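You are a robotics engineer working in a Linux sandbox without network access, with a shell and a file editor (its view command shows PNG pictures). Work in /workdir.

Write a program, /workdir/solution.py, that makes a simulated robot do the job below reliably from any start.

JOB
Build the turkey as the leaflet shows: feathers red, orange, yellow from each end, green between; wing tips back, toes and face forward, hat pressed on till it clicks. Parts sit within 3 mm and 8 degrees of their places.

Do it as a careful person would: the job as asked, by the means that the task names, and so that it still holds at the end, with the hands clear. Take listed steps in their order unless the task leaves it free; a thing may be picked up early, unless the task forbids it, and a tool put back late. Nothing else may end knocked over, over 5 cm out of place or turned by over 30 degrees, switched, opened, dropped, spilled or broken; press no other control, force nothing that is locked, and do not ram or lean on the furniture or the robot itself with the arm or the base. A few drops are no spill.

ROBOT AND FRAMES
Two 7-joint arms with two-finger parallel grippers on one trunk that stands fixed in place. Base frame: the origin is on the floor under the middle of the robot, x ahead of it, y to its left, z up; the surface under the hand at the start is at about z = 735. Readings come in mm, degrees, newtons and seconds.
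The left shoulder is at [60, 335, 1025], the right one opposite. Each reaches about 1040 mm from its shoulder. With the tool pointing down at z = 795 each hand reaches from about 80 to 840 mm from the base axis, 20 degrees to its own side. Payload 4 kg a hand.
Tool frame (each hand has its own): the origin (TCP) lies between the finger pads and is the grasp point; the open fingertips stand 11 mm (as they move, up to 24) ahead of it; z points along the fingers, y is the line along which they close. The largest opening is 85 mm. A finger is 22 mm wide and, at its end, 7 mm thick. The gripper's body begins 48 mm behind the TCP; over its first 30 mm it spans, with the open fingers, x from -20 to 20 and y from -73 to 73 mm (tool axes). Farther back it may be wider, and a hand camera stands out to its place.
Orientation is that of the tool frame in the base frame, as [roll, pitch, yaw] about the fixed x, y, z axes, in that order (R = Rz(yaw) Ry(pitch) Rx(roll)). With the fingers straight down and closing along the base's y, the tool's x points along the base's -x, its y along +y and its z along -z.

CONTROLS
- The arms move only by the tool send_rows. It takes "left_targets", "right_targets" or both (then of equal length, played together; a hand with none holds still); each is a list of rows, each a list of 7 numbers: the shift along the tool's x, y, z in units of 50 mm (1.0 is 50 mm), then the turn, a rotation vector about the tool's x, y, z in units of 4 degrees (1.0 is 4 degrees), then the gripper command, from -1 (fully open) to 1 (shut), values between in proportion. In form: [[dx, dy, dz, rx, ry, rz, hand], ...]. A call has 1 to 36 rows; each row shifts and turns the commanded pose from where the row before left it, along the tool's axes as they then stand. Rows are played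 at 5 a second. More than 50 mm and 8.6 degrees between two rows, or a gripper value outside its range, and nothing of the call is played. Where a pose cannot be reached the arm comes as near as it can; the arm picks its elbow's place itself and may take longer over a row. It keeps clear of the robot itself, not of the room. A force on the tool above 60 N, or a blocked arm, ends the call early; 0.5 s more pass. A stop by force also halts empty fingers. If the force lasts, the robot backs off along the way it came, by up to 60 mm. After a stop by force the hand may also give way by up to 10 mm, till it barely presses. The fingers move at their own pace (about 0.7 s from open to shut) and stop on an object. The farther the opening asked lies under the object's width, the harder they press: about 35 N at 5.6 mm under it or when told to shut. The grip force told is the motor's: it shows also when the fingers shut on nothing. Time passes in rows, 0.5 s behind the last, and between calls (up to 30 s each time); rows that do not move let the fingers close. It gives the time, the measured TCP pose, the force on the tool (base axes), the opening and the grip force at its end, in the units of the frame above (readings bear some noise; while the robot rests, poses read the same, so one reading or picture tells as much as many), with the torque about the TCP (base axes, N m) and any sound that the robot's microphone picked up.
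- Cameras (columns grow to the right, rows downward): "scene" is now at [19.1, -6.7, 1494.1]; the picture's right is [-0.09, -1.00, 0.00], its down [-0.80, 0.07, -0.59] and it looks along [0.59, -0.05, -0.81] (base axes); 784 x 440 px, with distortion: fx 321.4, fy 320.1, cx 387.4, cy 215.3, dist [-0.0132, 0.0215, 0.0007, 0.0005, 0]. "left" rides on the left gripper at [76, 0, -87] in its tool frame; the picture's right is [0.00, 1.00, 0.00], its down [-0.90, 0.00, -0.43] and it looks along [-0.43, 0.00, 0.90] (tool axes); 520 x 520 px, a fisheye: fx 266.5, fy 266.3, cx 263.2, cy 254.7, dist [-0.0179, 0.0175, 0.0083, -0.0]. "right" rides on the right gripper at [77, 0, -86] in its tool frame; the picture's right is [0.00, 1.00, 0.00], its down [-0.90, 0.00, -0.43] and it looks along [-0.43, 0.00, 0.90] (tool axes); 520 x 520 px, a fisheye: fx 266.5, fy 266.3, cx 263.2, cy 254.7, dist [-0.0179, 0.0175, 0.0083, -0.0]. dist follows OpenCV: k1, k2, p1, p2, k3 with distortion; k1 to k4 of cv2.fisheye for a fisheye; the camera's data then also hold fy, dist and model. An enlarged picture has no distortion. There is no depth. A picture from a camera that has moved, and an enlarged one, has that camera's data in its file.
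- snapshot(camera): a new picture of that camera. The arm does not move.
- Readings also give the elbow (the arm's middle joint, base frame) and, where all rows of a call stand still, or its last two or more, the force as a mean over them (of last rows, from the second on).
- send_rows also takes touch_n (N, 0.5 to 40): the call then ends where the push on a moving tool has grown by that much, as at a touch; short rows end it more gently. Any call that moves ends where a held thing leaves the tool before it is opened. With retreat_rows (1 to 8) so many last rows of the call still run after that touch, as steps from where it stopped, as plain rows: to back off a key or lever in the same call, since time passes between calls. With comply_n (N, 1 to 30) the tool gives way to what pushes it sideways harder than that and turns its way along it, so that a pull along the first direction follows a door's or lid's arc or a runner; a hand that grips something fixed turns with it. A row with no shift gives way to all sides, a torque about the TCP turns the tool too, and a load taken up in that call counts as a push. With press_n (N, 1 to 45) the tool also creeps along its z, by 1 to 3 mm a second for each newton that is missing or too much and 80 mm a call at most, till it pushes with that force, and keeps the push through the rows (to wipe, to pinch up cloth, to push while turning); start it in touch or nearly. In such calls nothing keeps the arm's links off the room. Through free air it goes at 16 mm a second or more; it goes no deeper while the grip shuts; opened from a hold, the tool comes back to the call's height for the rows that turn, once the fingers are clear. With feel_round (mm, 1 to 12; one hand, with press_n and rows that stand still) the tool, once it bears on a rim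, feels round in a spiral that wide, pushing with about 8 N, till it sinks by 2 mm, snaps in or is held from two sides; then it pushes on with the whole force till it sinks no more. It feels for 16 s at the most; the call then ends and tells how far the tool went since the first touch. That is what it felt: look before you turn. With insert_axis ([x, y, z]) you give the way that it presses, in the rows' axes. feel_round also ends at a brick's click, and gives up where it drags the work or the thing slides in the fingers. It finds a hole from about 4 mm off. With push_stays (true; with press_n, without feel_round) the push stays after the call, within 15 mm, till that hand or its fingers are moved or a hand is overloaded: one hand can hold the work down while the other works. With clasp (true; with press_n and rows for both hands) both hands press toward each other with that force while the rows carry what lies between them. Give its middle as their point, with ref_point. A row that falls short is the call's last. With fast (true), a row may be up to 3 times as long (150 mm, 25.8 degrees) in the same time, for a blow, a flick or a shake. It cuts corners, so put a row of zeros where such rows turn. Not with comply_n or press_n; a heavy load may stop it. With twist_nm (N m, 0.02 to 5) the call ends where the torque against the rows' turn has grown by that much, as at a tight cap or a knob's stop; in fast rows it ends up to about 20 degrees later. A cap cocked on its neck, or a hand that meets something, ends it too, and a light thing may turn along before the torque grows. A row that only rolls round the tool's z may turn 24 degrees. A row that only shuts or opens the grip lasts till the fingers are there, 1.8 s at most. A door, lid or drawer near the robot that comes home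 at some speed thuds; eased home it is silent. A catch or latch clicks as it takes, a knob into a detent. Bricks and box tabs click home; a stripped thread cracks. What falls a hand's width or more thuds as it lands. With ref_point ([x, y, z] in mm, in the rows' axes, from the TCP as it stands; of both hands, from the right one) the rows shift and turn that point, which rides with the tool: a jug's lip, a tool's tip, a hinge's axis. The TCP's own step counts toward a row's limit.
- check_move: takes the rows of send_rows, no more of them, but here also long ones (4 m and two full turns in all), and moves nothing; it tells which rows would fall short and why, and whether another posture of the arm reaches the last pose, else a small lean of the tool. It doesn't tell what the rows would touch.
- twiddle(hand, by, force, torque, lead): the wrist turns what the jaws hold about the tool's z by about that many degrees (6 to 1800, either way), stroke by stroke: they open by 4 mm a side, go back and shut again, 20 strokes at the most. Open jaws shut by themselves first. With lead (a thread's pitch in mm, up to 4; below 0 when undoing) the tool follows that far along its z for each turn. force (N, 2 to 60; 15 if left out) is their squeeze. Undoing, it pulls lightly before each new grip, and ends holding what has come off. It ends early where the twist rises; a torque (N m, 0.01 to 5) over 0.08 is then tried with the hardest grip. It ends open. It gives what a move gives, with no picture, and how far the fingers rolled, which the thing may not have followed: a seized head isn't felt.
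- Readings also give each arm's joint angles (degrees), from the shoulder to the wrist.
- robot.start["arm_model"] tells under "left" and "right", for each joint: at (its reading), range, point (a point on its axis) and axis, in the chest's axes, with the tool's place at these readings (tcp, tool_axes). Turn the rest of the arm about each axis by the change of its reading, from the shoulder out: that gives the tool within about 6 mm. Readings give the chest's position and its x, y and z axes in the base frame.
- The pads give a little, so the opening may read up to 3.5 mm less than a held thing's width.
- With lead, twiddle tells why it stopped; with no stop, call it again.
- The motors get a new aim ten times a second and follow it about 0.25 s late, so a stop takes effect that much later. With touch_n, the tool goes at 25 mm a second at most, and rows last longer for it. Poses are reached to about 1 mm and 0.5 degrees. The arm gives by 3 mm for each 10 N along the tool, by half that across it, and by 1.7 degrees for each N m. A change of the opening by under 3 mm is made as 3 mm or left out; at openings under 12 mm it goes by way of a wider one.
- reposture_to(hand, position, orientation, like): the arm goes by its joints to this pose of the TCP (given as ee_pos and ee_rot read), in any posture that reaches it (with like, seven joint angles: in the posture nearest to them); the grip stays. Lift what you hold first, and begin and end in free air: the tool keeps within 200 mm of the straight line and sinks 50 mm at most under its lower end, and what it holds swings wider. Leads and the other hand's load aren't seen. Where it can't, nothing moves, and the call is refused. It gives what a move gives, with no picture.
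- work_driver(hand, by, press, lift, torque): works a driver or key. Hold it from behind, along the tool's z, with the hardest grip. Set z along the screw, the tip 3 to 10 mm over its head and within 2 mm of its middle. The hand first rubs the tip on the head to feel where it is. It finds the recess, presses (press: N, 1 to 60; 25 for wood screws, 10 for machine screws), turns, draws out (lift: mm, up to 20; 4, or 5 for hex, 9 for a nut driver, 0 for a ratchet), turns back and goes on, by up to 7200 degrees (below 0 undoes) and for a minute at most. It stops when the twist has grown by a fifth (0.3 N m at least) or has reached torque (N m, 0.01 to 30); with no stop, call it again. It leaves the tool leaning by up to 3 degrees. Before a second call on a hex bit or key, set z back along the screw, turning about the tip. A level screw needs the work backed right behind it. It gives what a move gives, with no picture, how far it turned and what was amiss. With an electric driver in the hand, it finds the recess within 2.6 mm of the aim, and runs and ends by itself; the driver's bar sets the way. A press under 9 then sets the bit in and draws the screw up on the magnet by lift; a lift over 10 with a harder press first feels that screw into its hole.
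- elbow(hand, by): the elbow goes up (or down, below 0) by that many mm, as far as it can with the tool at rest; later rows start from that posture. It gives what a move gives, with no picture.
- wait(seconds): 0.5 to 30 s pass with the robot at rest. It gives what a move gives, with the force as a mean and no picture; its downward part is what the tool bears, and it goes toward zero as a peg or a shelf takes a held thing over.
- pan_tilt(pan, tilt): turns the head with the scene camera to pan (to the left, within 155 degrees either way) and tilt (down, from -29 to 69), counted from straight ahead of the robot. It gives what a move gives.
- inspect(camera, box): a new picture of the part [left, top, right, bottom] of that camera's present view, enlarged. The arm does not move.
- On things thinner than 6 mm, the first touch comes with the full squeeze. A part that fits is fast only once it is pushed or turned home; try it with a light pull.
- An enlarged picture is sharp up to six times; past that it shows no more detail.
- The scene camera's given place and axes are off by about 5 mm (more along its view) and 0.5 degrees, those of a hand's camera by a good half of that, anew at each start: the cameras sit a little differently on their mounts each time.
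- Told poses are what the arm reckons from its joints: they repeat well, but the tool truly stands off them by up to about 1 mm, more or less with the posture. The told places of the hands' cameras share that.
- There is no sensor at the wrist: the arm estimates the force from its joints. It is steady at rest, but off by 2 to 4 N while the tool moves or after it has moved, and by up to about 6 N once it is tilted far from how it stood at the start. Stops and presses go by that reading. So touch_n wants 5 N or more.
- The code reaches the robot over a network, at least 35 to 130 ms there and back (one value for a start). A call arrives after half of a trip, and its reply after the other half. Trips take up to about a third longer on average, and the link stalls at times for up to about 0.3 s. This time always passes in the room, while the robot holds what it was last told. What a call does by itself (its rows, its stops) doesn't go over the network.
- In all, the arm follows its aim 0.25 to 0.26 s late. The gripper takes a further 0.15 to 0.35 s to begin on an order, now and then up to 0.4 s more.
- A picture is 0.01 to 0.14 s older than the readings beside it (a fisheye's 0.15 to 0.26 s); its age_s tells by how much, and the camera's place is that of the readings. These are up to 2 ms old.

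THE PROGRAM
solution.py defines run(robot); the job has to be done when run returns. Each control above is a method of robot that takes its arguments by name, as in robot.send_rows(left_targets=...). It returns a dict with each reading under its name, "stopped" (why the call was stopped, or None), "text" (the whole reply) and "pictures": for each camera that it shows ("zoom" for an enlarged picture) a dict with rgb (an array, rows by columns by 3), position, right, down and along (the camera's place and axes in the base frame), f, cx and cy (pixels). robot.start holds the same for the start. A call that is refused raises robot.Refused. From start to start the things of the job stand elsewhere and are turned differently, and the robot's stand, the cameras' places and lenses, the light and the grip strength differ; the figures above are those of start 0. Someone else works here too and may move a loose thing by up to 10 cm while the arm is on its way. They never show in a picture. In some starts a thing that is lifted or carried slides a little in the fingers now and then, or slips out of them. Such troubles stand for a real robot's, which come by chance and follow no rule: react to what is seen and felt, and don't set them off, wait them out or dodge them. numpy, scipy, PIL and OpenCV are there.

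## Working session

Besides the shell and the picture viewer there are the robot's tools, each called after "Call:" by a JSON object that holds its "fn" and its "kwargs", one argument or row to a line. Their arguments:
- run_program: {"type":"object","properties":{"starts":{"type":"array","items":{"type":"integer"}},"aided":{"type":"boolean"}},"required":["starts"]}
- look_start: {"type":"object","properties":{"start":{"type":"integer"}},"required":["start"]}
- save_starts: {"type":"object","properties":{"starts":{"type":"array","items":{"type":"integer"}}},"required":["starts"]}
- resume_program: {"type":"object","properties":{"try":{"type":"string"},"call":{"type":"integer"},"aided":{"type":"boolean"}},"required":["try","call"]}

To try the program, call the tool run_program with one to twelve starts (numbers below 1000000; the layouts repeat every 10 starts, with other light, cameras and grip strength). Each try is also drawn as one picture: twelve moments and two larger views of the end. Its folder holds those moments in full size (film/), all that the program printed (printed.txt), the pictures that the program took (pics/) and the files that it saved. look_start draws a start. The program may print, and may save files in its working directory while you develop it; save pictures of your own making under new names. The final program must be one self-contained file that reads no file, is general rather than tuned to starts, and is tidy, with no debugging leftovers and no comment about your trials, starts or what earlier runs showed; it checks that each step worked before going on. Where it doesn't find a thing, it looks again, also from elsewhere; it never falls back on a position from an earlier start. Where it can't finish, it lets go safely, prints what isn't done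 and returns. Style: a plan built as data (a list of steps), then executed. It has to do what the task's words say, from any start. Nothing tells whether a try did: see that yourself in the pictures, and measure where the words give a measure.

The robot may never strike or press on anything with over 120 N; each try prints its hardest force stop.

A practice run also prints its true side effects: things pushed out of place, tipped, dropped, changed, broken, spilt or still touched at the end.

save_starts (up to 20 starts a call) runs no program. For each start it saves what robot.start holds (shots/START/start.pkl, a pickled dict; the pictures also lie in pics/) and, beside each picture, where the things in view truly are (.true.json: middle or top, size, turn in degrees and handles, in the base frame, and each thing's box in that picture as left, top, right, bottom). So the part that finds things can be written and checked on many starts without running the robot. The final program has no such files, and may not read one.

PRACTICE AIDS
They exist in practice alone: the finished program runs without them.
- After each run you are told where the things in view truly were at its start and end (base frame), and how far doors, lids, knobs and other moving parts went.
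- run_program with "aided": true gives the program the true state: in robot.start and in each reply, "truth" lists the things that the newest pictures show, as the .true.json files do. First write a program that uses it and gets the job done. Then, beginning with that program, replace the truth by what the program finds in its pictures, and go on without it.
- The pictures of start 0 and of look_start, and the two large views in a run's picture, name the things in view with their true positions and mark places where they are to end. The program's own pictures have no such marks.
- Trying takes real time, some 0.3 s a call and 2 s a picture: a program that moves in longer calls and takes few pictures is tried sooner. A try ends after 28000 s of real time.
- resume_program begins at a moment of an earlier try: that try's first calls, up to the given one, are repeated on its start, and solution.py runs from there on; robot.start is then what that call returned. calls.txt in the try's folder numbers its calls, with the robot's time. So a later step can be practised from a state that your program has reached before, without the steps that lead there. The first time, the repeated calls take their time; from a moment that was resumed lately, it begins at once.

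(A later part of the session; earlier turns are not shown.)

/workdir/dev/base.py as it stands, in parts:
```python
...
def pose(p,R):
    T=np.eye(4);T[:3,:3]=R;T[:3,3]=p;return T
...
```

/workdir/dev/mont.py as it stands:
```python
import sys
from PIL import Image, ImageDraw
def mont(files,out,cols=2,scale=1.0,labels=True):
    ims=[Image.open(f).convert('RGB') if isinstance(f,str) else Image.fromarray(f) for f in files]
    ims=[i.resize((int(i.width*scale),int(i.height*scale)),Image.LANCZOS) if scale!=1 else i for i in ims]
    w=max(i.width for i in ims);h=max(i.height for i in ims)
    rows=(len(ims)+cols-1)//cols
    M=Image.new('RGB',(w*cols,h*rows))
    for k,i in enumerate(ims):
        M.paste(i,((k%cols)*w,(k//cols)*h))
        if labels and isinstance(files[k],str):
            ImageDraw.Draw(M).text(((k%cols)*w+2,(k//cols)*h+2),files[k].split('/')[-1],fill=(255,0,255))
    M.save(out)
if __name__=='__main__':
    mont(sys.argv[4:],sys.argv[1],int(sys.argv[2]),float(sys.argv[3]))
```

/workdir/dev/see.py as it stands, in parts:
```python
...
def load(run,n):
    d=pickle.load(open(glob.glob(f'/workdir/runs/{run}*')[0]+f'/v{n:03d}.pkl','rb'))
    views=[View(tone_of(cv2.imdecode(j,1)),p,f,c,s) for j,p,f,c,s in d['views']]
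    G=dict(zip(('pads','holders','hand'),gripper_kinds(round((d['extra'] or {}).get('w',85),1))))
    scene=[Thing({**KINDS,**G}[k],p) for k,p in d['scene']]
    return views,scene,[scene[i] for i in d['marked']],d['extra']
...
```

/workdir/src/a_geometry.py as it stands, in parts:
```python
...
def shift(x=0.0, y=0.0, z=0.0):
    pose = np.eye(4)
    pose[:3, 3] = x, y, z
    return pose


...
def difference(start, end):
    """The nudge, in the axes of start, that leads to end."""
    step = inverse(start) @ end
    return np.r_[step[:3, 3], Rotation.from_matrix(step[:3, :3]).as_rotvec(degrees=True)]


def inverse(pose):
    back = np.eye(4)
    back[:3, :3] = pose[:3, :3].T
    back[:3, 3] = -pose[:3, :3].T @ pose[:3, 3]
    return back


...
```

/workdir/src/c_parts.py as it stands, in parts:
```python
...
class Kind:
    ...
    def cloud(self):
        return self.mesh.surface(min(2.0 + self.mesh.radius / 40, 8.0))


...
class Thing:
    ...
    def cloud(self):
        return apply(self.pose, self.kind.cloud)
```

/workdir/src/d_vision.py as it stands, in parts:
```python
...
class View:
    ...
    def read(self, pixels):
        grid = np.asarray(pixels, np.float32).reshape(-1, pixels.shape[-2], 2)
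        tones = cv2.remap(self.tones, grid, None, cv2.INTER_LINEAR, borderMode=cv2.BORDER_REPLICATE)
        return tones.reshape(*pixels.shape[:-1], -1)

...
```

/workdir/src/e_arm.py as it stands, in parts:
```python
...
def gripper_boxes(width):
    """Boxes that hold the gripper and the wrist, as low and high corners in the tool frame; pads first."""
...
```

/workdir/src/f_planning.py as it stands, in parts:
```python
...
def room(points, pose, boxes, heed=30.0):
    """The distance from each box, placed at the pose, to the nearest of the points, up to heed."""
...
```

```bash
cd /workdir && cat src/h_eyes.py src/i_bench.py
```

```text
# ----------------------------------------------------------------------------- the cameras

CORNERS = np.array(list(itertools.product((-1, 1), repeat=3)))


def view_of(picture):
    pose = shift(*picture["position"])
    pose[:3, :3] = Rotation.from_matrix(np.c_[picture["right"], picture["down"], picture["along"]]).as_matrix()
    return View(tone_of(picture["rgb"]), pose, picture["f"], np.array([picture["cx"], picture["cy"]]))


class Camera:
    """The camera on an arm or on the head; fix is how far it has been found to sit off its told pose."""

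    def __init__(self, link, name, arm=None):
        self.link, self.name, self.arm = link, name, arm
        self.plain = view_of(link.reply["pictures"][name])
        self.mount = inverse(self.carrier) @ self.plain.pose
        self.fix = np.eye(4)
        self.spread = (2.5, 2.5, 5, 0.3, 0.3, 0.3) if arm else (5, 5, 10, 0.5, 0.5, 0.5)

    @property
    def carrier(self):
        return self.arm.pose if self.arm else np.eye(4)

    def frame(self, points):
        """The box of the plain picture in which these points show."""
        local = apply(inverse(self.carrier @ self.mount @ self.fix), points)
        angles = np.arctan2(norm(local[:, :2]), local[:, 2])
        pixels = unit(local[:, :2]) * (angles if self.arm else np.tan(angles))[:, None] * self.plain.f + self.plain.centre
        size = np.array(self.plain.tones.shape[1::-1])
        border = 40 if self.arm else 0
        low = np.clip(pixels.min(0), border, size - border - 60)
        return np.r_[low, np.clip(pixels.max(0), low + 60, size - border)]

    def enlarge(self, box):
        view = view_of(self.link.call("inspect", camera=self.name, box=[int(n) for n in box])["pictures"]["zoom"])
        return replace(view, pose=view.pose @ self.fix, spread=self.spread)

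    def look(self, point, radius):
        """An enlarged view of a ball in the room."""
        axes = (self.carrier @ self.mount)[:3, :2].T
        return self.enlarge(self.frame(point + radius * np.r_[axes, -axes]))

    def adopt(self, view, spread):
        """Takes a fitted view's pose as the camera's true one."""
        self.fix, self.spread = inverse(self.carrier @ self.mount) @ view.pose, spread

    def panorama(self, points, f=1100.0):
        """One sharp view of all the points, joined from four enlargements."""
        low, high = self.frame(points).reshape(2, 2)
        starts = [low + 0.46 * (high - low) * corner for corner in itertools.product((0, 1), repeat=2)]
        tiles = [self.enlarge(np.r_[start, start + 0.54 * (high - low)]) for start in starts]
        centre = f * np.max([tile.centre / tile.f for tile in tiles], 0)
        size = centre + f * np.max([(tile.tones.shape[1::-1] - tile.centre) / tile.f for tile in tiles], 0)
        sums = np.zeros((int(size[1]), int(size[0]), 4), np.float32)
        for tile in tiles:
            feathering = np.outer(*(np.minimum(np.arange(n), np.arange(n)[::-1]).clip(0, 40) for n in tile.tones.shape[:2]))
            layer = cv2.warpAffine(np.dstack([tile.tones, feathering.astype(np.float32)]),
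                                   np.c_[np.eye(2) * f / tile.f, centre - tile.centre * f / tile.f], sums.shape[1::-1])
            both = (layer[..., 3] > 0) & (sums[..., 3] > 0)
            if both.any():
                layer[..., :3] += np.median(sums[both, :3] / sums[both, 3:] - layer[both, :3], 0)
            sums += np.dstack([layer[..., :3] * layer[..., 3:], layer[..., 3]])
        tones = np.where(sums[..., 3:] > 0, sums[..., :3] / np.maximum(sums[..., 3:], 1e-6), 4).astype(np.float32)
        return View(tones, tiles[0].pose, f, centre, self.spread)

    def hand(self):
        """The gripper under this camera, as things that hide others."""
        return [Thing(kind, self.arm.pose) for kind in gripper_kinds(round(self.arm.width, 1))]

    def calibrate(self):
        """Finds how the camera sits on the hand from the look of the open finger pads."""
        pads, holders, _ = self.hand()
        view = self.enlarge(self.frame(apply(pads.pose, pads.kind.mesh.middle + CORNERS * (20, 58, 24))))
        fit([view], [Play([pads], pads.pose, (0.01,) * 6)], [pads, holders], (10, 5, 2.5, 1.2))
        confirmed = support(pads, [view], [pads, holders]) > 0.4
        if confirmed:
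            self.adopt(view, (0.4, 0.4, 0.6, 0.2, 0.2, 0.2))
        return confirmed


def hue_of(feather, view, scene):
    """Where a feather's colour lies on the way from red over orange and yellow to green."""
    pixels = view.project(feather.cloud)
    own = pixels[cast(view, pixels, scene)[1] == scene.index(feather)]
    _, red, yellow = np.median(view.read(own if len(own) else pixels), 0)
    return math.atan2(yellow, red)
# ----------------------------------------------------------------------------- what is where

SEEN = 0.25
KIT = [step.kind for step in PLAN]
SEARCH_ORDER = [LOG, BLOCK, BODY, HEAD, HAT, FOOT, BEAD, WING, COLLAR, *FEATHERS.values()]


def yaws_of(kind, step=12):
    """Turns about the vertical that cover all the looks of an upright part."""
    return np.arange(0, 360 / sum(twin[2, 2] > 0 for twin in kind.twins), step)


def upright_poses(kind, spot):
    return [standing(kind, np.eye(4), yaw, spot, TABLE) for yaw in yaws_of(kind)]


class Bench:
    """What is known of the table: the mat, the rack and leaflet, the loose parts and the built ones."""

    def __init__(self, plain):
        self.mat = mat_outline(plain, TABLE)
        self.fixtures, self.loose, self.built = [], [], {}
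        ahead = self.mat.mean(0) + (180, 0)
        poses = [standing(LEAFLET, np.eye(4), yaw, ahead, TABLE) for yaw in range(-110, -69, 4)]
        rating, leaflet = recognise(LEAFLET, plain, poses, [], 280)
        self.fixtures.append(leaflet)

    @property
    def things(self):
        return self.fixtures + self.loose + list(self.built.values())

    def without(self, part):
        return [thing for thing in self.things if thing is not part]

    def missing(self, kind):
        return KIT.count(kind) - sum(thing.kind is kind for thing in self.things)

    def on_mat(self, points):
        return inside_by(self.mat, points) > 8

    def candidates(self, kind, view, count):
        """The best matches for a part anywhere on the mat, as far as they can be believed."""
        found = []
        for spot in sightings(kind, view, self.things, TABLE, self.on_mat, count + 3):
            found.append(recognise(kind, view, upright_poses(kind, spot), self.things, 0.7 * kind.mesh.radius))
        chosen = []
        for rating, thing in sorted(found, key=lambda match: -match[0]):
            if rating > SEEN and all(norm(thing.middle - other.middle) > 10 for other in chosen):
                chosen.append(thing)
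        return chosen[:count]

    def find_rack(self, view):
        """Adds the rack and the feathers in it, told apart by their hues."""
        for full in self.candidates(FULL_RACK, view, 1):
            self.fixtures.append(Thing(RACK, full.pose))
            feathers = [Thing(FEATHERS["orange"], full.pose @ shift(x, y, RACK_FLOOR)) for x, y in RACK_SLOTS]
            hues = [hue_of(feather, view, feathers) for feather in feathers]
            colours = sorted(FEATHER_COLOURS, key=list(FEATHERS).index)
            self.loose += [Thing(FEATHERS[colour], feathers[index].pose) for index, colour in zip(np.argsort(hues), colours)]

    def search(self, view):
        """Adds whatever the view shows of the parts that are not yet known."""
        for kind in SEARCH_ORDER:
            if kind is BLOCK and not any(thing.kind is RACK for thing in self.fixtures):
                self.find_rack(view)
            if self.missing(kind):
                self.loose += self.candidates(kind, view, self.missing(kind))

    def seat_of(self, step):
        return self.built[step.host].pose @ step.seat

    def carried_by(self, name):
        """A built part and all that sits on it."""
        return [self.built[name]] + [thing for step in PLAN if step.host == name and step.name in self.built
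                                     for thing in self.carried_by(step.name)]

    def turkey_plays(self):
        """How the log may have slid, and each built part within its seat; the parts start out square in their seats."""
        plays = []
        for step in PLAN:
            if step.name in self.built:
                thing = self.built[step.name]
                if step.host:
                    thing.pose = self.seat_of(step)
                spread = (0.4, 0.4, 0.3, 0.5, 0.7, 1.5) if step.host else (2, 2, 0.6, 0.15, 0.15, 2)
                plays.append(Play(self.carried_by(step.name), thing.pose, spread))
        return plays

    def in_the_way(self, site):
        """The loose things that the turkey would cover or hem in at this site."""
        def crowded(thing):
            x, y, _ = apply(inverse(site), thing.cloud).T
            return min(np.hypot(x, y).min() - 120, np.hypot(np.maximum(abs(x) - 125, 0), y - SLOT_Y).min() - 70) < 0
        return [thing for thing in self.fixtures + self.loose if thing.kind is not LOG and crowded(thing)]

    def choose_site(self):
        """Where to build: within easy reach of both arms, with little in the way, facing just past the head."""
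        def site_at(x, y):
            return shift(x, y, TABLE) @ turn(z=math.degrees(math.atan2(y, x)) - 105)

        def cost(site):
            blocking = self.in_the_way(site)
            rack = clouds(thing for thing in self.things if thing.kind in (RACK, BLOCK))
            tail = apply(site, [(x, SLOT_Y, 0) for x in (-125, 0, 125)])
            nearness = np.maximum(150 - norm(rack[:, None, :2] - tail[:, :2]).min(initial=150), 0) / 20
            return len(blocking) + nearness + (norm(site[:2, 3] - (430, -20)) / 90) ** 2

        sites = [site_at(x, y) for x in range(390, 531, 20) for y in range(-110, 91, 20)]
        return min((site for site in sites if inside_by(self.mat, site[:2, 3]) > 100), key=cost)

    def free_spot(self, part, arms, site):
        """An open spot on the mat, within easy reach of these arms and not far from the part."""
        spots = np.array(list(itertools.product(range(300, 760, 25), range(-650, 500, 25))), float)
        turkey = apply(site, [(x, y, 0) for x in range(-125, 126, 25) for y in (SLOT_Y,)] + level(circle(84), 0))
        others = np.r_[clouds(self.without(part))[::5, :2], turkey[:, :2]]
        space = np.minimum(cKDTree(others).query(spots)[0], inside_by(self.mat, spots) + 50) - part.kind.mesh.radius
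        reach = np.array([norm(spots - arm.shoulder[:2]) for arm in arms])
        cost = np.maximum(90 - space, 0) / 10 + np.maximum(reach.max(0) - 600, 0) / 15 + np.maximum(400 - reach.min(0), 0) / 15
        return spots[(cost + norm(spots - part.middle[:2]) / 300).argmin()]
```

```bash
cd /workdir && cat src/j_builder.py; cat dev/debug.py dev/mk.sh dev/see.py dev/ed.py
```

```text
# ----------------------------------------------------------------------------- doing the work

LIFT, PICK_GAPE, RELEASE_GAPE, STANDOFF = 25.0, 14.0, 6.0, 14.0
PARK_JOINTS = {"left": [-43, 2, -1, 106, 0, 72, 113], "right": [-49, 2, -6, 106, 0, 72, 113]}


@dataclass
class Target:
    """Where a part is to go: to the seat of a step, or else to a pose on the table."""
    step: Step = None
    pose: np.ndarray = None


class Builder:
    def __init__(self, robot):
        self.link = Link(robot)
        self.arms = [Arm(self.link, side) for side in ("left", "right")]
        self.cameras = {arm: Camera(self.link, arm.side, arm) for arm in self.arms}
        self.head = self.bench = self.site = None
        self.loads = {}

    # --- getting about

    def travel(self, arm, goal):
        """Moves the arm, and what it holds, clear of everything to a pose; the other arm makes way first."""
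        for other in self.arms:
            if other is not arm and goal is not arm.park and norm(difference(other.pose, other.park)) > 20:
                self.travel(other, other.park)
        part, grip = self.loads.get(arm, (None, None))
        load = Thing(part.kind, arm.pose @ grip) if part else None
        self.go(arm, *route(arm, goal, self.bench.without(part), load))

    def go(self, arm, *goals, **options):
        stopped = arm.move(*goals, **options)
        self.follow(arm)
        if stopped:
            raise Setback(f"the {arm.side} arm was stopped: {stopped}")
        if norm(difference(arm.pose, goals[-1])) > 5:
            raise Setback(f"the {arm.side} arm fell short")

    def follow(self, arm):
        if arm in self.loads:
            part, grip = self.loads[arm]
            part.pose = arm.pose @ grip

    def stow(self, arm):
        """Swings the arm by its joints into the posture from which it works."""
        angles = Rotation.from_matrix(arm.park[:3, :3]).as_euler("xyz", degrees=True)
        self.link.call("reposture_to", hand=arm.side, position=arm.park[:3, 3].tolist(), orientation=angles.tolist(),
                       like=PARK_JOINTS[arm.side])

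    # --- looking

    def prepare(self):
        for arm in self.arms:
            self.stow(arm)
        self.link.call("pan_tilt", pan=-8, tilt=52)
        self.link.call("snapshot", camera="scene")
        self.head = Camera(self.link, "scene")
        self.bench = Bench(self.head.plain)
        self.bench.search(self.overview())
        for arm in self.arms:
            self.travel(arm, tool_pose((330, 200 * arm.outward, 950), 30 * arm.outward))
            self.cameras[arm].calibrate()
        self.site = self.bench.choose_site()

    def overview(self):
        return self.head.panorama(np.array(level(self.bench.mat, TABLE) + level(self.bench.mat, TABLE + 60)))

    def locate(self, arm, part):
        """Finds the part and its neighbours again from close by."""
        camera, bench = self.cameras[arm], self.bench
        view = camera.look(part.middle, part.kind.mesh.radius + 70)
        rack = [thing for thing in bench.things if thing.kind is RACK or thing.kind in FEATHERS.values() and thing in bench.loose]
        if part in rack:
            scene = bench.things + camera.hand()
            fit([view], [Play(rack, shift(*part.middle), (8, 8, 0.1, 0.1, 0.1, 2))], scene, (20, 8, 3))
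            fit([view], [Play(rack, shift(*part.middle), (1, 1, 0.1, 0.1, 0.1, 1)), Play([part], part.pose, (0.3, 0.3, 0.2, 1, 1, 1))], scene, (3, 1.2))
            return support(part, [view], scene) > SEEN
        rating, seen = recognise(part.kind, view, upright_poses(part.kind, part.middle), bench.without(part) + camera.hand(), 30)
        if rating < SEEN:
            return False
        if part.kind is BODY and gap(BODY, part.pose, seen.pose)[1] > 150:
            seen.pose = seen.pose @ turn(z=180)
        part.pose = seen.pose
        if part.kind is BODY:
            face_about(part, [view], bench.things + camera.hand())
        for thing in bench.loose:
            if thing is not part and thing not in rack and norm(thing.middle - part.middle) < 130:
                rating, seen = recognise(thing.kind, view, [thing.pose], bench.without(thing) + camera.hand(), 25)
                if rating > SEEN:
                    thing.pose = seen.pose
        return True

    def measure(self, arm, focus, plays):
        """Fits these plays and those of the turkey to the hand's view and the head's view of a point."""
        camera = self.cameras[arm]
        views, scene = [camera.look(focus, 75), self.head.look(focus, 90)], self.bench.things + camera.hand()
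        fit(views, self.bench.turkey_plays() + plays, scene, (5, 2.5, 1.2))
        return views, scene

    # --- choosing

    def goal_of(self, target):
        """The part's pose when it is let go, the direction in which it gets there, and from how far."""
        if not target.step:
            return target.pose, -UP, 0.0
        step, seat = target.step, self.bench.seat_of(target.step)
        push = seat[:3, :3] @ step.push
        return shift(*-push * step.drop) @ seat, push, step.depth - step.drop

    def source(self, arm, part, rocks=(0,)):
        return Berth(arm, part.kind, part.pose, UP * LIFT, PICK_GAPE, self.bench.without(part), rocks=rocks)

    def berth(self, arm, part, target):
        goal, push, depth = self.goal_of(target)
        front = -self.site[:3, 1] * bool(target.step)
        return Berth(arm, part.kind, goal, -push * (depth + STANDOFF), RELEASE_GAPE, self.bench.without(part), front)

    def transfer(self, part, target, arms):
        for rocks in ((0,), (-14, -7, 7, 14)):
            found = [best_transfer(self.source(arm, part, rocks), self.berth(arm, part, target), 16) for arm in arms]
            if any(found):
                return min(filter(None, found), key=lambda transfer: transfer.cost)
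        return None

    def stopover(self, part, target, limit):
        """A pose on the table where the part can be put, and then taken so that it gets to the target."""
        best = None
        for first, second in itertools.product(self.arms, repeat=2):
            source, berth = self.source(first, part, (0, -7, 7, -14, 14)), self.berth(second, part, target) if target else None
            spot = self.bench.free_spot(part, (first, second), self.site)
            if not np.isfinite(source.costs).any():
                continue
            for yaw in yaws_of(part.kind, 30):
                stop = Target(pose=standing(part.kind, np.eye(4), yaw, spot, TABLE))
                there = best_transfer(source, self.berth(first, part, stop), limit)
                onward = there and best_transfer(self.source(second, Thing(part.kind, stop.pose)), berth, limit - there.cost)
                if onward:
                    best, limit = stop, there.cost + onward.cost - 0.2
        return best

    # --- handling

    def pick(self, part, target, transfer):
        """Takes the part in the way that suits the target; gives that transfer, or None if the part lies otherwise."""
        arm = transfer.arm
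        for _ in range(3):
            arm.opening = min(transfer.width + PICK_GAPE, FULL_WIDTH)
            self.travel(arm, transfer.start @ shift(z=-HOVER))
            expected = part.middle
            if not self.locate(arm, part):
                raise Setback(f"the {part.kind.name} is not where it was seen")
            transfer = self.transfer(part, target, [arm])
            if not transfer:
                return None
            if norm(part.middle - expected) < 20 and norm(difference(arm.pose, transfer.start)[3:]) < 20:
                break
        arm.opening = min(transfer.width + PICK_GAPE, FULL_WIDTH)
        self.travel(arm, transfer.start @ shift(z=-HOVER))
        self.go(arm, transfer.start @ shift(z=-25), transfer.start, pace=0.3, touch_n=10)
        arm.open_to(0)
        if abs(arm.width - transfer.width) > 2.5:
            raise Setback(f"the jaws did not close on the {part.kind.name}")
        self.loads[arm] = part, transfer.grip
        self.go(arm, shift(z=LIFT) @ arm.pose, pace=0.3)
        return transfer

    def tool_for(self, arm, target, short):
        """The tool's pose that has the held part so many mm short of the target."""
        part, grip = self.loads[arm]
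        goal, push, _ = self.goal_of(target)
        goals = goal @ np.array(part.kind.twins)
        nearest = goals[(goals[:, :3, :3] * part.pose[:3, :3]).sum((1, 2)).argmax()]
        return shift(*-push * short) @ nearest @ inverse(grip)

    def line_up(self, arm, target):
        """Brings the held part just short of the target, by eye."""
        part, _ = self.loads[arm]
        for _ in range(4):
            goal, push, depth = self.goal_of(target)
            entry = goal[:3, 3] - push * depth
            views, scene = self.measure(arm, (entry + part.middle) / 2,
                                        [Play([part], arm.pose @ shift(z=12), (2, 0.3, 2, 0.4, 3, 0.4))])
            if support(part, views, scene) < SEEN:
                raise Setback(f"the {part.kind.name} does not show in the hand")
            self.loads[arm] = part, inverse(arm.pose) @ part.pose
            wanted = self.tool_for(arm, target, depth + STANDOFF)
            off = difference(arm.pose, wanted)
            if norm(off[:3]) < 4 and norm(off[3:]) < 3:
                return
            self.travel(arm, wanted)
        raise Setback(f"the {part.kind.name} does not line up")

    def push_home(self, arm, target):
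        """Pushes the held part to the target by feel; gives how far short of it the part stopped."""
        _, push, depth = self.goal_of(target)
        self.go(arm, self.tool_for(arm, target, depth + 4), pace=0.3)
        arm.play([self.tool_for(arm, target, short) for short in np.linspace(depth + 4, -1, int(depth / 2) + 4)[1:]], touch_n=8)
        self.follow(arm)
        return push @ (self.tool_for(arm, target, 0)[:3, 3] - arm.pose[:3, 3])

    def press(self, arm):
        for force in (15, 30, 45):
            arm.play([arm.pose] * 8, press_n=force)
            if "click" in self.link.reply["text"]:
                return
        raise Setback("no click was heard")

    def release(self, arm):
        del self.loads[arm]
        arm.open_to(arm.width + RELEASE_GAPE)
        self.go(arm, arm.pose @ shift(z=-HOVER * 0.7), pace=0.4)

    def carry(self, part, target, transfer):
        """Takes the part to the target; False if it turned out to need another way."""
        transfer = self.pick(part, target, transfer)
        if not transfer:
            return False
        arm, (_, push, depth) = transfer.arm, self.goal_of(target)
        self.travel(arm, shift(*-push * (depth + STANDOFF)) @ transfer.end)
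        for _ in range(3):
            self.line_up(arm, target)
            if self.push_home(arm, target) < 2.5:
                break
            self.go(arm, self.tool_for(arm, target, depth + STANDOFF), pace=0.3)
        else:
            raise Setback(f"the {part.kind.name} does not go in")
        if target.step and target.step.clicks:
            self.press(arm)
        self.release(arm)
        return arm

    def bring(self, part, target):
        """Gets the part to the target, by way of a stop on the table if no one hold does."""
        for _ in range(4):
            transfer = self.transfer(part, target, self.arms)
            cost = transfer.cost if transfer else 40
            stop = self.stopover(part, target, cost - 5) if cost > 8 else None
            if stop:
                self.carry(part, stop, self.transfer(part, stop, self.arms))
            elif not transfer:
                break
            elif arm := self.carry(part, target, transfer):
                return arm
        raise Setback(f"no hold gets the {part.kind.name} to its place")

    def seated(self, arm, part, step):
        part.pose = shift(z=-step.drop) @ part.pose
        views, scene = self.measure(arm, part.middle, [Play([part], part.pose, (1.5, 1.5, 1.5, 3, 3, 3))])
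        distance, angle = gap(part.kind, part.pose, self.bench.seat_of(step))
        return support(part, views, scene) > SEEN and distance < 2.5 and angle < 7

    def set_aside(self, part):
        arm = min(self.arms[::-1], key=lambda arm: norm(part.middle - arm.shoulder) > 650)
        spot = self.bench.free_spot(part, [arm], self.site)
        self.bring(part, Target(pose=shift(*(spot - part.middle[:2])) @ part.pose))

    def do(self, step):
        bench = self.bench
        parts = [thing for thing in bench.loose if thing.kind is step.kind]
        if not parts:
            raise Setback(f"no {step.kind.name} is in sight")
        part = min(parts, key=lambda thing: norm(thing.middle - self.site[:3, 3]))
        if not step.host:
            for thing in bench.in_the_way(self.site):
                self.set_aside(thing)
        arm = self.bring(part, Target(step) if step.host else Target(pose=self.site))
        if not step.host:
            self.locate(arm, part)
            view = self.head.look(part.middle, 110)
            fit([view], [Play([part], part.pose, (0.01,) * 6)], bench.things + self.cameras[arm].hand(), (25, 10, 4, 1.5))
            self.head.adopt(view, (1, 1, 2, 0.05, 0.05, 0.2))
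        else:
            if not self.seated(arm, part, step):
                raise Setback(f"the {step.name} is not in its place")
            part.pose = bench.seat_of(step)
        bench.loose.remove(part)
        bench.built[step.name] = part


def run(robot):
    builder = Builder(robot)
    builder.prepare()
    for step in PLAN:
        builder.do(step)
    for arm in builder.arms:
        builder.travel(arm, arm.park)


# ---- development only
import pickle, time, traceback
LOGF=open('log.txt','w');SHOT=[0];T0=time.time();REC=[]
np.set_printoptions(suppress=True,precision=1,linewidth=200)
def say(*a): print(*a,file=LOGF,flush=True)
def rgb_of(view): return np.clip(np.exp(view.tones@np.linalg.inv(TONE_AXES).T)-20,0,255).astype(np.uint8)
def record(tag,views,scene,marked,extra=None):
    SHOT[0]+=1
    pickle.dump(dict(tag=tag,views=[(cv2.imencode('.jpg',rgb_of(v),[1,97,cv2.IMWRITE_JPEG_SAMPLING_FACTOR,cv2.IMWRITE_JPEG_SAMPLING_FACTOR_444])[1],v.pose,v.f,v.centre,v.spread) for v in views],
        scene=[('full rack' if t.kind is FULL_RACK else t.kind.name,t.pose) for t in scene],marked=[scene.index(t) for t in marked if t in scene],extra=extra),open(f'v{SHOT[0]:03d}.pkl','wb'))
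    return SHOT[0]
def wrap_method(cls,name,before=None,after=None):
    old=getattr(cls,name)
    def new(self,*a,**k):
        c=before(self,*a,**k) if before else None
        r=old(self,*a,**k)
        if after: after(self,r,c,*a,**k)
        return r
    setattr(cls,name,new)
NC=[0];LASTV={}
def after_call(self,r,c,control,**k):
    NC[0]+=1
    snd=[l for l in r.get('text','').split('\n') if any(w in l.lower() for w in('sound','click','thud','heard'))]
    if r.get('stopped') or snd: say(f'    call {NC[0]} {control} stopped={r.get("stopped")}',snd[:2])
wrap_method(Link,'call',after=after_call)
wrap_method(Camera,'enlarge',after=lambda s,r,c,*a:LASTV.__setitem__(s.name,r))
wrap_method(Camera,'calibrate',after=lambda s,r,c:say('calib',s.name,r,np.array2string(difference(np.eye(4),s.fix),precision=2)))
def sh(p): return f'({p[0,3]:.0f},{p[1,3]:.0f},{p[2,3]:.0f} h{heading(p):.0f})'
def tl(p):
    az,ln=azimuth_and_lean(p);return f'({p[0,3]:.0f},{p[1,3]:.0f},{p[2,3]:.0f} az{az:.0f} ln{norm(ln):.0f})'
wrap_method(Bench,'search',after=lambda s,r,c,v,*a,**k:say('search v',record('search',[v],s.things,s.things),*[f'{t.kind.name[:6]}{sh(t.pose)}' for t in s.things if 'feat' not in t.kind.name],'missing',[k.name for k in SEARCH_ORDER if s.missing(k)]))
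wrap_method(Bench,'choose_site',after=lambda s,r,c,*a:say('site',sh(r),[t.kind.name for t in s.in_the_way(r)]))
wrap_method(Builder,'do',before=lambda s,st:say(f'== {st.name} call {NC[0]} t={s.link.reply["time_s"]:.0f} real={time.time()-T0:.0f}'))
def after_locate(s,r,c,arm,part):
    sc=s.bench.things+s.cameras[arm].hand();v=LASTV[arm.side]
    say(f'  locate v{record("locate",[v],sc,[part],dict(w=arm.width,prior=c))} {r} {part.kind.name} {sh(part.pose)} moved {apply(part.pose,part.kind.mesh.middle)-apply(c,part.kind.mesh.middle)} {gap(part.kind,c,part.pose)[1]:.0f}deg s={support(part,[v],sc):.2f}')
wrap_method(Builder,'locate',before=lambda s,arm,part:part.pose.copy(),after=after_locate)
def before_measure(s,arm,focus,plays): return [t.pose.copy() for t in s.bench.things]
def after_measure(s,r,c,arm,focus,plays):
    views,sc=r;part=plays[0].things[0];T=s.bench.things;p0=c[T.index(part)]
    n=record('measure',views,sc,[part]+list(s.bench.built.values()),dict(w=arm.width,prior=c,tool=arm.pose,built={k:T.index(t) for k,t in s.bench.built.items()}))
    P=arm.pose@shift(z=12);o=f'  measure v{n} part {difference(P,part.pose@inverse(p0)@P)} s={support(part,views[:1],sc):.2f}/{support(part,views[1:],sc):.2f}'
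    if s.bench.built:
        L=s.bench.built['log slice'];o+=f' log {difference(c[T.index(L)],L.pose)[[0,1,2,5]]} s={support(L,views[:1],sc):.2f}/{support(L,views[1:],sc):.2f}'
    say(o)
wrap_method(Builder,'measure',before=before_measure,after=after_measure)
def before_carry(s,part,target,t): say(f' carry {part.kind.name} {sh(part.pose)} -> {target.step.name if target.step else sh(target.pose)} {t.arm.side} c={t.cost:.1f} w={t.width} {tl(t.start)} {tl(t.end)} real={time.time()-T0:.0f}')
wrap_method(Builder,'carry',before=before_carry)
def before_open(s,w):
    if w==0: say(f'  close at {difference(LASTGOAL[0],s.pose)} F={s.force}')
LASTGOAL=[None]
wrap_method(Arm,'move',before=lambda s,*g,**k:LASTGOAL.__setitem__(0,g[-1]))
wrap_method(Arm,'open_to',before=before_open)
wrap_method(Builder,'push_home',after=lambda s,r,c,arm,t:say(f'  push short={r:.1f} F={arm.force} w={arm.width} off={difference(s.tool_for(arm,t,0),arm.pose)}'))
_seated=Builder.seated
def seated(s,arm,part,step):
    r=_seated(s,arm,part,step);seat=s.bench.seat_of(step);G=[difference(seat,part.pose@t) for t in part.kind.twins]
    say('  seated',r,min(G,key=lambda g:norm(g[3:])));return True
Builder.seated=seated
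_run=run
def run(robot):
    try: _run(robot)
    except Exception as e:
        say('EXC',repr(e),[f'{f.name}:{f.lineno}' for f in traceback.extract_tb(e.__traceback__) if f.name!='new']);print('EXC',repr(e)[:200])
    say(f'end real={time.time()-T0:.0f}')
#!/bin/bash
cd /workdir; cat src/*.py dev/debug.py $@ > solution.py; python -c "import ast;ast.parse(open('solution.py').read())"
# python dev/see.py RUNDIR "n,n,.." [cols] [scale] [raw] -> dev/m.png
exec(open('/workdir/dev/lib.py').read())
KINDS={k.name:k for k in [LOG,BLOCK,FOOT,BEAD,BODY,WING,COLLAR,HEAD,HAT,RACK,LEAFLET,*FEATHERS.values()]};KINDS['full rack']=FULL_RACK
def load(run,n):
    d=pickle.load(open(glob.glob(f'/workdir/runs/{run}*')[0]+f'/v{n:03d}.pkl','rb'))
    views=[View(tone_of(cv2.imdecode(j,1)),p,f,c,s) for j,p,f,c,s in d['views']]
    G=dict(zip(('pads','holders','hand'),gripper_kinds(round((d['extra'] or {}).get('w',85),1))))
    scene=[Thing({**KINDS,**G}[k],p) for k,p in d['scene']]
    return views,scene,[scene[i] for i in d['marked']],d['extra']
if __name__=='__main__' and sys.argv[0].endswith('see.py'):
    ims=[]
    for n in eval('['+sys.argv[2]+']'):
        views,scene,marked,_=load(sys.argv[1],n)
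        for v in views:
            im=overlay(v,marked if len(sys.argv)<6 else [],scene)
            if im.shape[1]==784: im=im[:,132:652]
            im=im.copy();cv2.putText(im,str(n),(4,16),0,0.6,(255,0,0),2);ims.append(im)
    mont(ims,'/workdir/dev/m.png',int(sys.argv[3]) if len(sys.argv)>3 else 3,float(sys.argv[4]) if len(sys.argv)>4 else 1)
def sub(f,a,b):
    import glob
    f=glob.glob(f'/workdir/src/{f}*')[0] if len(f)==1 else '/workdir/'+f
    s=open(f).read();assert a in s,(f,a);open(f,'w').write(s.replace(a,b))
def between(f,a,b,new):
    import glob
    f=glob.glob(f'/workdir/src/{f}*')[0] if len(f)==1 else '/workdir/'+f
    s=open(f).read();i=s.index(a);j=s.index(b,i) if b else len(s);open(f,'w').write(s[:i]+new+s[j:])
```

View /workdir/start0/pics/000_scene.png

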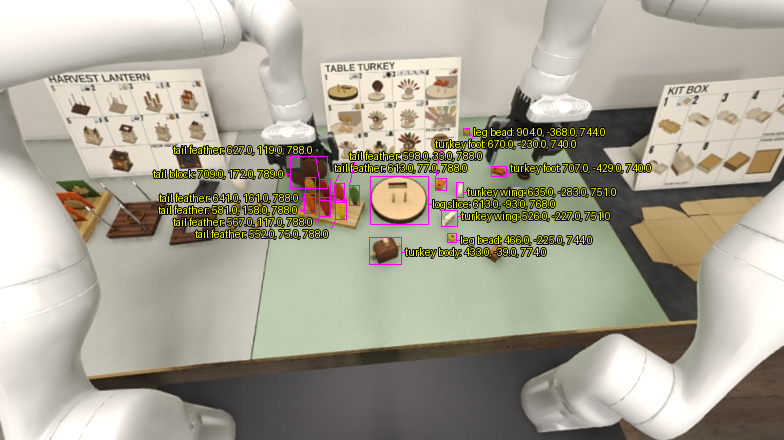

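```bash
cd /workdir && ls runs/015_start2 | head -80 | tr '\n' ' '; echo; cat runs/015_start2/log.txt | cut -c1-190 | tail -75; cat dev/lib.py; nproc; free -m
```

```text
calls.txt film.png log.txt printed.txt solution.py v001.pkl v002.pkl v003.pkl v004.pkl v005.pkl v006.pkl v007.pkl v008.pkl v009.pkl v010.pkl v011.pkl v012.pkl v013.pkl v014.pkl v015.pkl v016.pkl v017.pkl v018.pkl v019.pkl v020.pkl v021.pkl v022.pkl v023.pkl v024.pkl v025.pkl v026.pkl v027.pkl v028.pkl v029.pkl v030.pkl v031.pkl v032.pkl v033.pkl v034.pkl v035.pkl v036.pkl v037.pkl v038.pkl v039.pkl v040.pkl v041.pkl v042.pkl v043.pkl v044.pkl v045.pkl v046.pkl v047.pkl v048.pkl v049.pkl v050.pkl v051.pkl v052.pkl v053.pkl v054.pkl v055.pkl v056.pkl v057.pkl v058.pkl v059.pkl v060.pkl v061.pkl v062.pkl v063.pkl v064.pkl v065.pkl v066.pkl v067.pkl v068.pkl v069.pkl v070.pkl v071.pkl 
  seated True [-0.1 -0.2 -0.3 -0.   1.   0.3]
== left bead call 229 t=485 real=425
 carry bead (924,-126,735 h5) -> (600,0,735 h0) right c=4.2 w=22.1 (911,-131,764 az-160 ln35) (604,-13,764 az-75 ln35) real=431
  locate v42 True bead (916,-130,735 h-0) moved [-7.6 -3.8 -0. ] 5deg s=0.79
  close at [-0.3  0.3  0.3 -0.  -0.2 -0.1] F=[ 0.5 -1.7  0.7]
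  measure v43 part [ 0.  -0.   0.   0.  -0.8 -0. ] s=0.56/0.60 log [-0.8 -0.2  0.2 -0.6] s=0.00/0.68
  push short=0.4 F=[ 0.7 -0.1  4.5] w=22.1 off=[-0.3 -0.1 -0.6  0.1  0.1  0.1]
 carry bead (600,-0,735 h-165) -> left bead left c=0.4 w=22.1 (600,1,763 az-90 ln5) (405,-57,794 az22 ln5) real=459
  locate v44 True bead (601,-1,735 h16) moved [ 0.6 -0.9 -0.4] 1deg s=0.75
  close at [-0.9  0.2 -0.2 -0.1 -0.  -0.1] F=[ 0.6 -2.4  1.7]
  measure v45 part [ 1.  -0.2  0.6  0.1 -0.4 -0. ] s=0.61/0.26 log [-0.4  1.6  0.5  1.4] s=0.84/0.88
  push short=-0.2 F=[ 0.4 -0.5  2. ] w=20.7 off=[ 1.  -0.6  0.2 -0.1  0.  -0.1]
  measure v46 part [-0.5 -0.9 -0.1 -0.6  0.7  0.3] s=0.58/0.53 log [ 0.9  0.2  0.1 -0.2] s=0.87/0.87
  seated True [ 0.7 -0.6 -0.2 -1.   0.  -0. ]
== body call 259 t=566 real=507
 carry body (613,-146,735 h-110) -> body right c=0.6 w=12 (613,-146,817 az-20 ln0) (414,-42,867 az-21 ln0) real=508
  locate v47 True body (613,-146,735 h-110) moved [ 0.2  0.3 -0.1] 0deg s=0.80
  close at [ 0.2  0.1  0.2 -0.4 -0.2  0.1] F=[ 1.  -1.6 -0.5]
  measure v48 part [-0.2 -0.1 -0.1  0.1  0.5  0.1] s=0.63/0.54 log [ 0.  -1.6 -0.6 -0.3] s=0.92/0.88
  push short=0.7 F=[ 2.  -1.4  3. ] w=11.9 off=[ 0.1  0.2 -0.7  0.  -0.2 -0.1]
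  measure v49 part [-1.6 -0.4  0.6 -0.1  0.7  0.3] s=0.71/0.60 log [ 0.3  0.2 -0.2 -0.4] s=0.93/0.88
  seated True [-0.1  0.1  0.3 -0.5  0.1  0.3]
== right wing call 275 t=601 real=541
 carry wing (682,-347,735 h-45) -> right wing right c=2.9 w=12 (704,-326,775 az45 ln10) (454,-21,837 az-22 ln10) real=541
  locate v50 True wing (682,-347,735 h-46) moved [0.2 0.1 0. ] 0deg s=0.76
  close at [ 0.4  0.5  0.5  0.  -0.1  0. ] F=[ 0.5 -1.7  0.1]
  measure v51 part [-0.1 -0.   1.5 -0.3  2.8 -0. ] s=0.61/0.68 log [ 0.2 -0.7 -0.1  0. ] s=0.90/0.91
  push short=-0.8 F=[ 0.2 -0.7 -0.3] w=11.9 off=[-0.3 -0.8 -0.2 -0.1  0.1 -0.1]
  measure v52 part [-6.4 -0.5  4.5 -0.4  6.5  0.2] s=0.72/0.59 log [ 0.1  0.5 -0.1  0.2] s=0.93/0.90
  seated True [-0.3 -2.2  0.  -6.6  0.4 -0. ]
== left wing call 292 t=646 real=593
 carry wing (782,-283,735 h-110) -> left wing right c=4.8 w=12 (812,-294,776 az-20 ln20) (429,-87,837 az-22 ln20) real=593
  locate v53 True wing (781,-283,735 h-111) moved [-0.7 -0.2 -0. ] 0deg s=0.81
  close at [ 0.4  0.9 -0.4  0.   0.1  0. ] F=[ 0.4 -0.2  1.9]
  measure v54 part [ 0.4 -0.1  1.7 -0.   0.2 -0. ] s=0.54/0.00 log [-0.4 -0.   0.   0.3] s=0.88/0.89
  push short=-1.1 F=[ 0.2 -1.5  1.4] w=11.9 off=[ 0.5  1.1 -0.1  0.1  0.1  0.4]
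  measure v55 part [-6.2 -1.7  4.3 -0.1  5.9  2.1] s=0.66/0.20 log [-8.3  2.5  0.1  1.7] s=0.88/0.89
  seated False [ 5.4 -2.   1.8 -5.9 -1.4 -1. ]
== collar call 307 t=677 real=631
 carry collar (400,151,742 h-8) -> collar right c=0.2 w=43.3 (400,151,758 az-83 ln0) (416,-40,864 az-8 ln2) real=631
  locate v56 True collar (400,150,735 h82) moved [ 0.3 -0.3  0.6] 0deg s=0.79
  locate v57 True collar (400,151,735 h82) moved [ 0.4  0.6 -0. ] 0deg s=0.82
  close at [ 0.2  0.4  0.1 -0.1 -0.3 -0.2] F=[-0.5  0.9 -0.1]
  measure v58 part [ 0.6 -0.1 -0.1  0.   0.2  0.2] s=0.71/0.52 log [-0.4 -0.8  0.  -4.5] s=0.92/0.89
  measure v59 part [-0.1 -0.1  0.2  0.  -0.1  0.2] s=0.67/0.49 log [ 0.1 -0.2 -0.1 -0.2] s=0.93/0.88
  push short=0.9 F=[-1.7 -0.1  3.1] w=41.5 off=[-0.6 -0.2 -0.9  0.2 -0.  -0. ]
  measure v60 part [ 1.2  0.1  0.   0.1 -0.6  0.2] s=0.83/0.74 log [-0.1  0.2 -0.   0.1] s=0.93/0.89
  seated True [ 0.4  0.1  0.8  0.5 -0.  -0.2]
== head call 327 t=713 real=676
 carry head (955,-282,735 h143) -> (647,-270,735 h30) right c=11.6 w=38 (948,-286,778 az48 ln42) (643,-263,779 az-60 ln40) real=677
  locate v61 True head (948,-284,735 h142) moved [-6.6 -2.5 -0.2] 1deg s=0.77
  close at [ 0.2 -0.2  0.3  0.3 -0.2  0.2] F=[0.9 0.6 0.2]
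  measure v62 part [-0.1 -0.1 -0.2 -2.7  1.1  4. ] s=0.44/0.62 log [ 0.4 -0.1  0.   0.5] s=0.00/0.00
  measure v63 part [ 0.  -0.2  0.6 -3.2  0.2  3. ] s=0.76/0.74 log [-0.7  0.7  0.1  0.8] s=0.00/0.00
  measure v64 part [-0.3 -0.1 -0.  -1.3 -0.2  0.4] s=0.79/0.73 log [-0.5  0.4  0.1  0.3] s=0.00/0.00
  push short=-0.5 F=[-0.9 -2.   3.7] w=37.1 off=[ 0.2 -0.1  0.5  0.6 -0.1 -0. ]
 carry head (647,-271,735 h30) -> head right c=0.1 w=38 (647,-271,781 az120 ln0) (418,-34,895 az-23 ln0) real=720
  locate v65 True head (647,-270,735 h-149) moved [-5.7 10.2  0.4] 179deg s=0.76
  locate v66 True head (647,-270,735 h31) moved [ 6.  -9.4  0. ] 180deg s=0.79
  locate v67 True head (647,-270,735 h-149) moved [-5.9  9.4 -0.1] 180deg s=0.76
  close at [ 0.4 -0.3  0.4  0.3  0.2 -0.1] F=[ 1.4 -1.4  0.5]
  measure v68 part [-0.4 -0.  -0.2 -0.1 -0.1  0.1] s=0.38/0.28 log [ 0.6 -1.1 -0.2 -1.3] s=0.93/0.88
  push short=0.6 F=[-1.  -0.5  3.5] w=37.7 off=[ 0.5 -0.3 -0.6  0.2  0.   0.1]
  measure v69 part [ 0.5 -0.4  0.1 -0.2 -0.2  0.1] s=0.45/0.46 log [ 0.1 -0.2 -0.2 -0.2] s=0.93/0.88
  seated True [ 0.7 -0.7  0.7  0.2  0.1 -0.2]
== hat call 367 t=807 real=767
 carry hat (770,-148,735 h11) -> hat right c=1.5 w=26 (766,-149,765 az-169 ln10) (421,-37,929 az-53 ln10) real=768
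  locate v70 True hat (764,-151,735 h13) moved [-5.7 -3.5  0. ] 2deg s=0.76
  close at [ 0.4 -0.4 -0.   0.2 -0.   0.2] F=[-1.1 -1.3  1.6]
  measure v71 part [0.2 0.1 0.4 0.2 0.3 0. ] s=0.67/0.61 log [-0.3 -0.4  0.2  0.1] s=0.94/0.88
    call 378 send_rows stopped=stopped in row 7 (right hand): the force on the tool changed by as much as was asked; the commanded pose now lies on the row's line, as far along as the tool g
  push short=1.8 F=[-2.4 -1.3  2. ] w=24.8 off=[ 0.1  0.6 -1.8  0.2 -0.1  0.2]
    call 379 send_rows stopped=None ['heard: snap']
EXC Setback('no click was heard') ['run:1616', 'run:1550', 'do:1532', 'bring:1508', 'carry:1494', 'press:1472']
end real=841
import sys,pickle,glob,time,json
sys.path.insert(0,'/workdir/dev')
for f in sorted(glob.glob('/workdir/src/*.py')): exec(compile(open(f).read(),f,'exec'))
from mont import mont
np.set_printoptions(suppress=True,precision=2,linewidth=170)
def camT(p):
    T=shift(*p['position']);U,_,V=np.linalg.svd(np.stack([p['right'],p['down'],p['along']],1));T[:3,:3]=U@V;return T
def mkview(p,corr=None):
    return View(tone_of(p['rgb']),camT(p)@(np.eye(4) if corr is None else nudge(corr)),p['f'],np.array([p['cx'],p['cy']]))
def rgb_of(view):
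    return np.clip(np.exp(view.tones@np.linalg.inv(TONE_AXES).T)-20,0,255).astype(np.uint8)
def overlay(view,things,scene,k=1,labels=None):
    im=cv2.resize(rgb_of(view),None,fx=k,fy=k)
    for j,t in enumerate(things):
        e=edges_of(t,view,scene,500)
        if not len(e.points): continue
        pl,su=edge_peaks(e,replace(view,tones=cv2.GaussianBlur(view.tones,(0,0),.8)),4)
        ok=(su*(abs(pl)<max(1.2,0.4*view.scale_at(t.middle)))).max(1)
        for p,o in zip(e.pixels,ok): cv2.circle(im,tuple(np.round((p+.5)*k-.5).astype(int).tolist()),1,(0,0,255) if o>0.3 else (255,0,255),-1)
        if labels: cv2.putText(im,labels[j],tuple((view.project(t.middle)*k+[12,-12]).astype(int).tolist()),0,0.45,(255,0,0),1)
    return im
2
               total        used        free      shared  buff/cache   available
Mem:            3984         238        3830          13          77        3746
Swap:              0           0           0
```

```bash
cd /workdir && python dev/see.py 015_start2 "65,66,67,68,69" 4 0.75
```

```text
(no output)
```

View /workdir/dev/m.png

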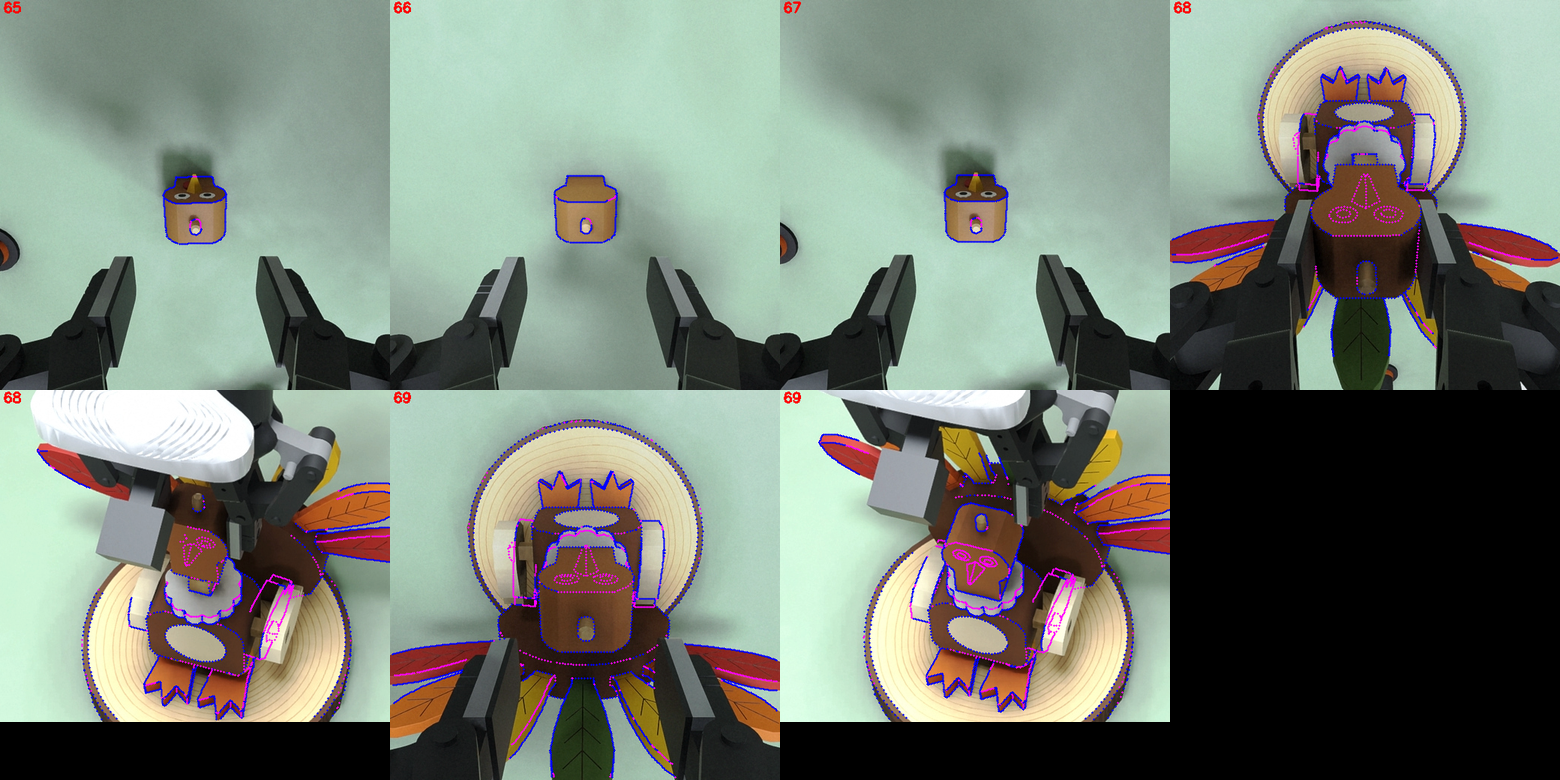

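```bash
cd /workdir && python dev/see.py 015_start2 "51,52,54,55" 4 0.75; python - <<'E'
exec(open('/workdir/dev/see.py').read().split("if __name__")[0])
for n in (51,54):
    views,scene,marked,ex=load('015_start2',n)
    B=scene[ex['built']['body']];part=marked[0];tool=ex['tool']
    side=-1 if n==51 else 1
    seat=B.pose@shift(side*35,0,12)
    print(n,'part vs seat',difference(seat,part.pose))
    T=seat@inverse(part.pose)@tool
    print(' tool in body',(inverse(B.pose)@T)[:3].round(2).tolist())
    for name,i in ex['built'].items():
        r=room(scene[i].cloud.astype(np.float32),T,gripper_boxes(12),10)
        if r.min()<6: print('  ',name,r)
E
```

```text
51 part vs seat [-28.59  -0.42  -0.53  -2.39   0.25  -0.16]
 tool in body [[-0.0, -1.0, 0.01, -35.1], [-0.98, 0.0, 0.22, 29.24], [-0.22, -0.01, -0.98, 53.66]]
   body [10.    0.65 10.    2.43 10.    8.16 10.    3.52 10.    7.27 10.    5.91 10.   10.   10.   10.   10.   10.  ]
54 part vs seat [30.81 -0.67 -3.    0.04  0.07  0.14]
 tool in body [[-0.0, -1.0, 0.0, 34.85], [-0.94, 0.0, 0.35, 31.56], [-0.35, -0.0, -0.94, 54.31]]
   tail block [ 1.32  1.21  6.05  6.11 10.   10.   10.   10.   10.   10.   10.   10.   10.   10.   10.   10.   10.   10.  ]
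   body [ 2.37 10.    4.15 10.    6.55 10.    2.23 10.    6.83 10.    3.01 10.   10.   10.   10.   10.   10.   10.  ]
```

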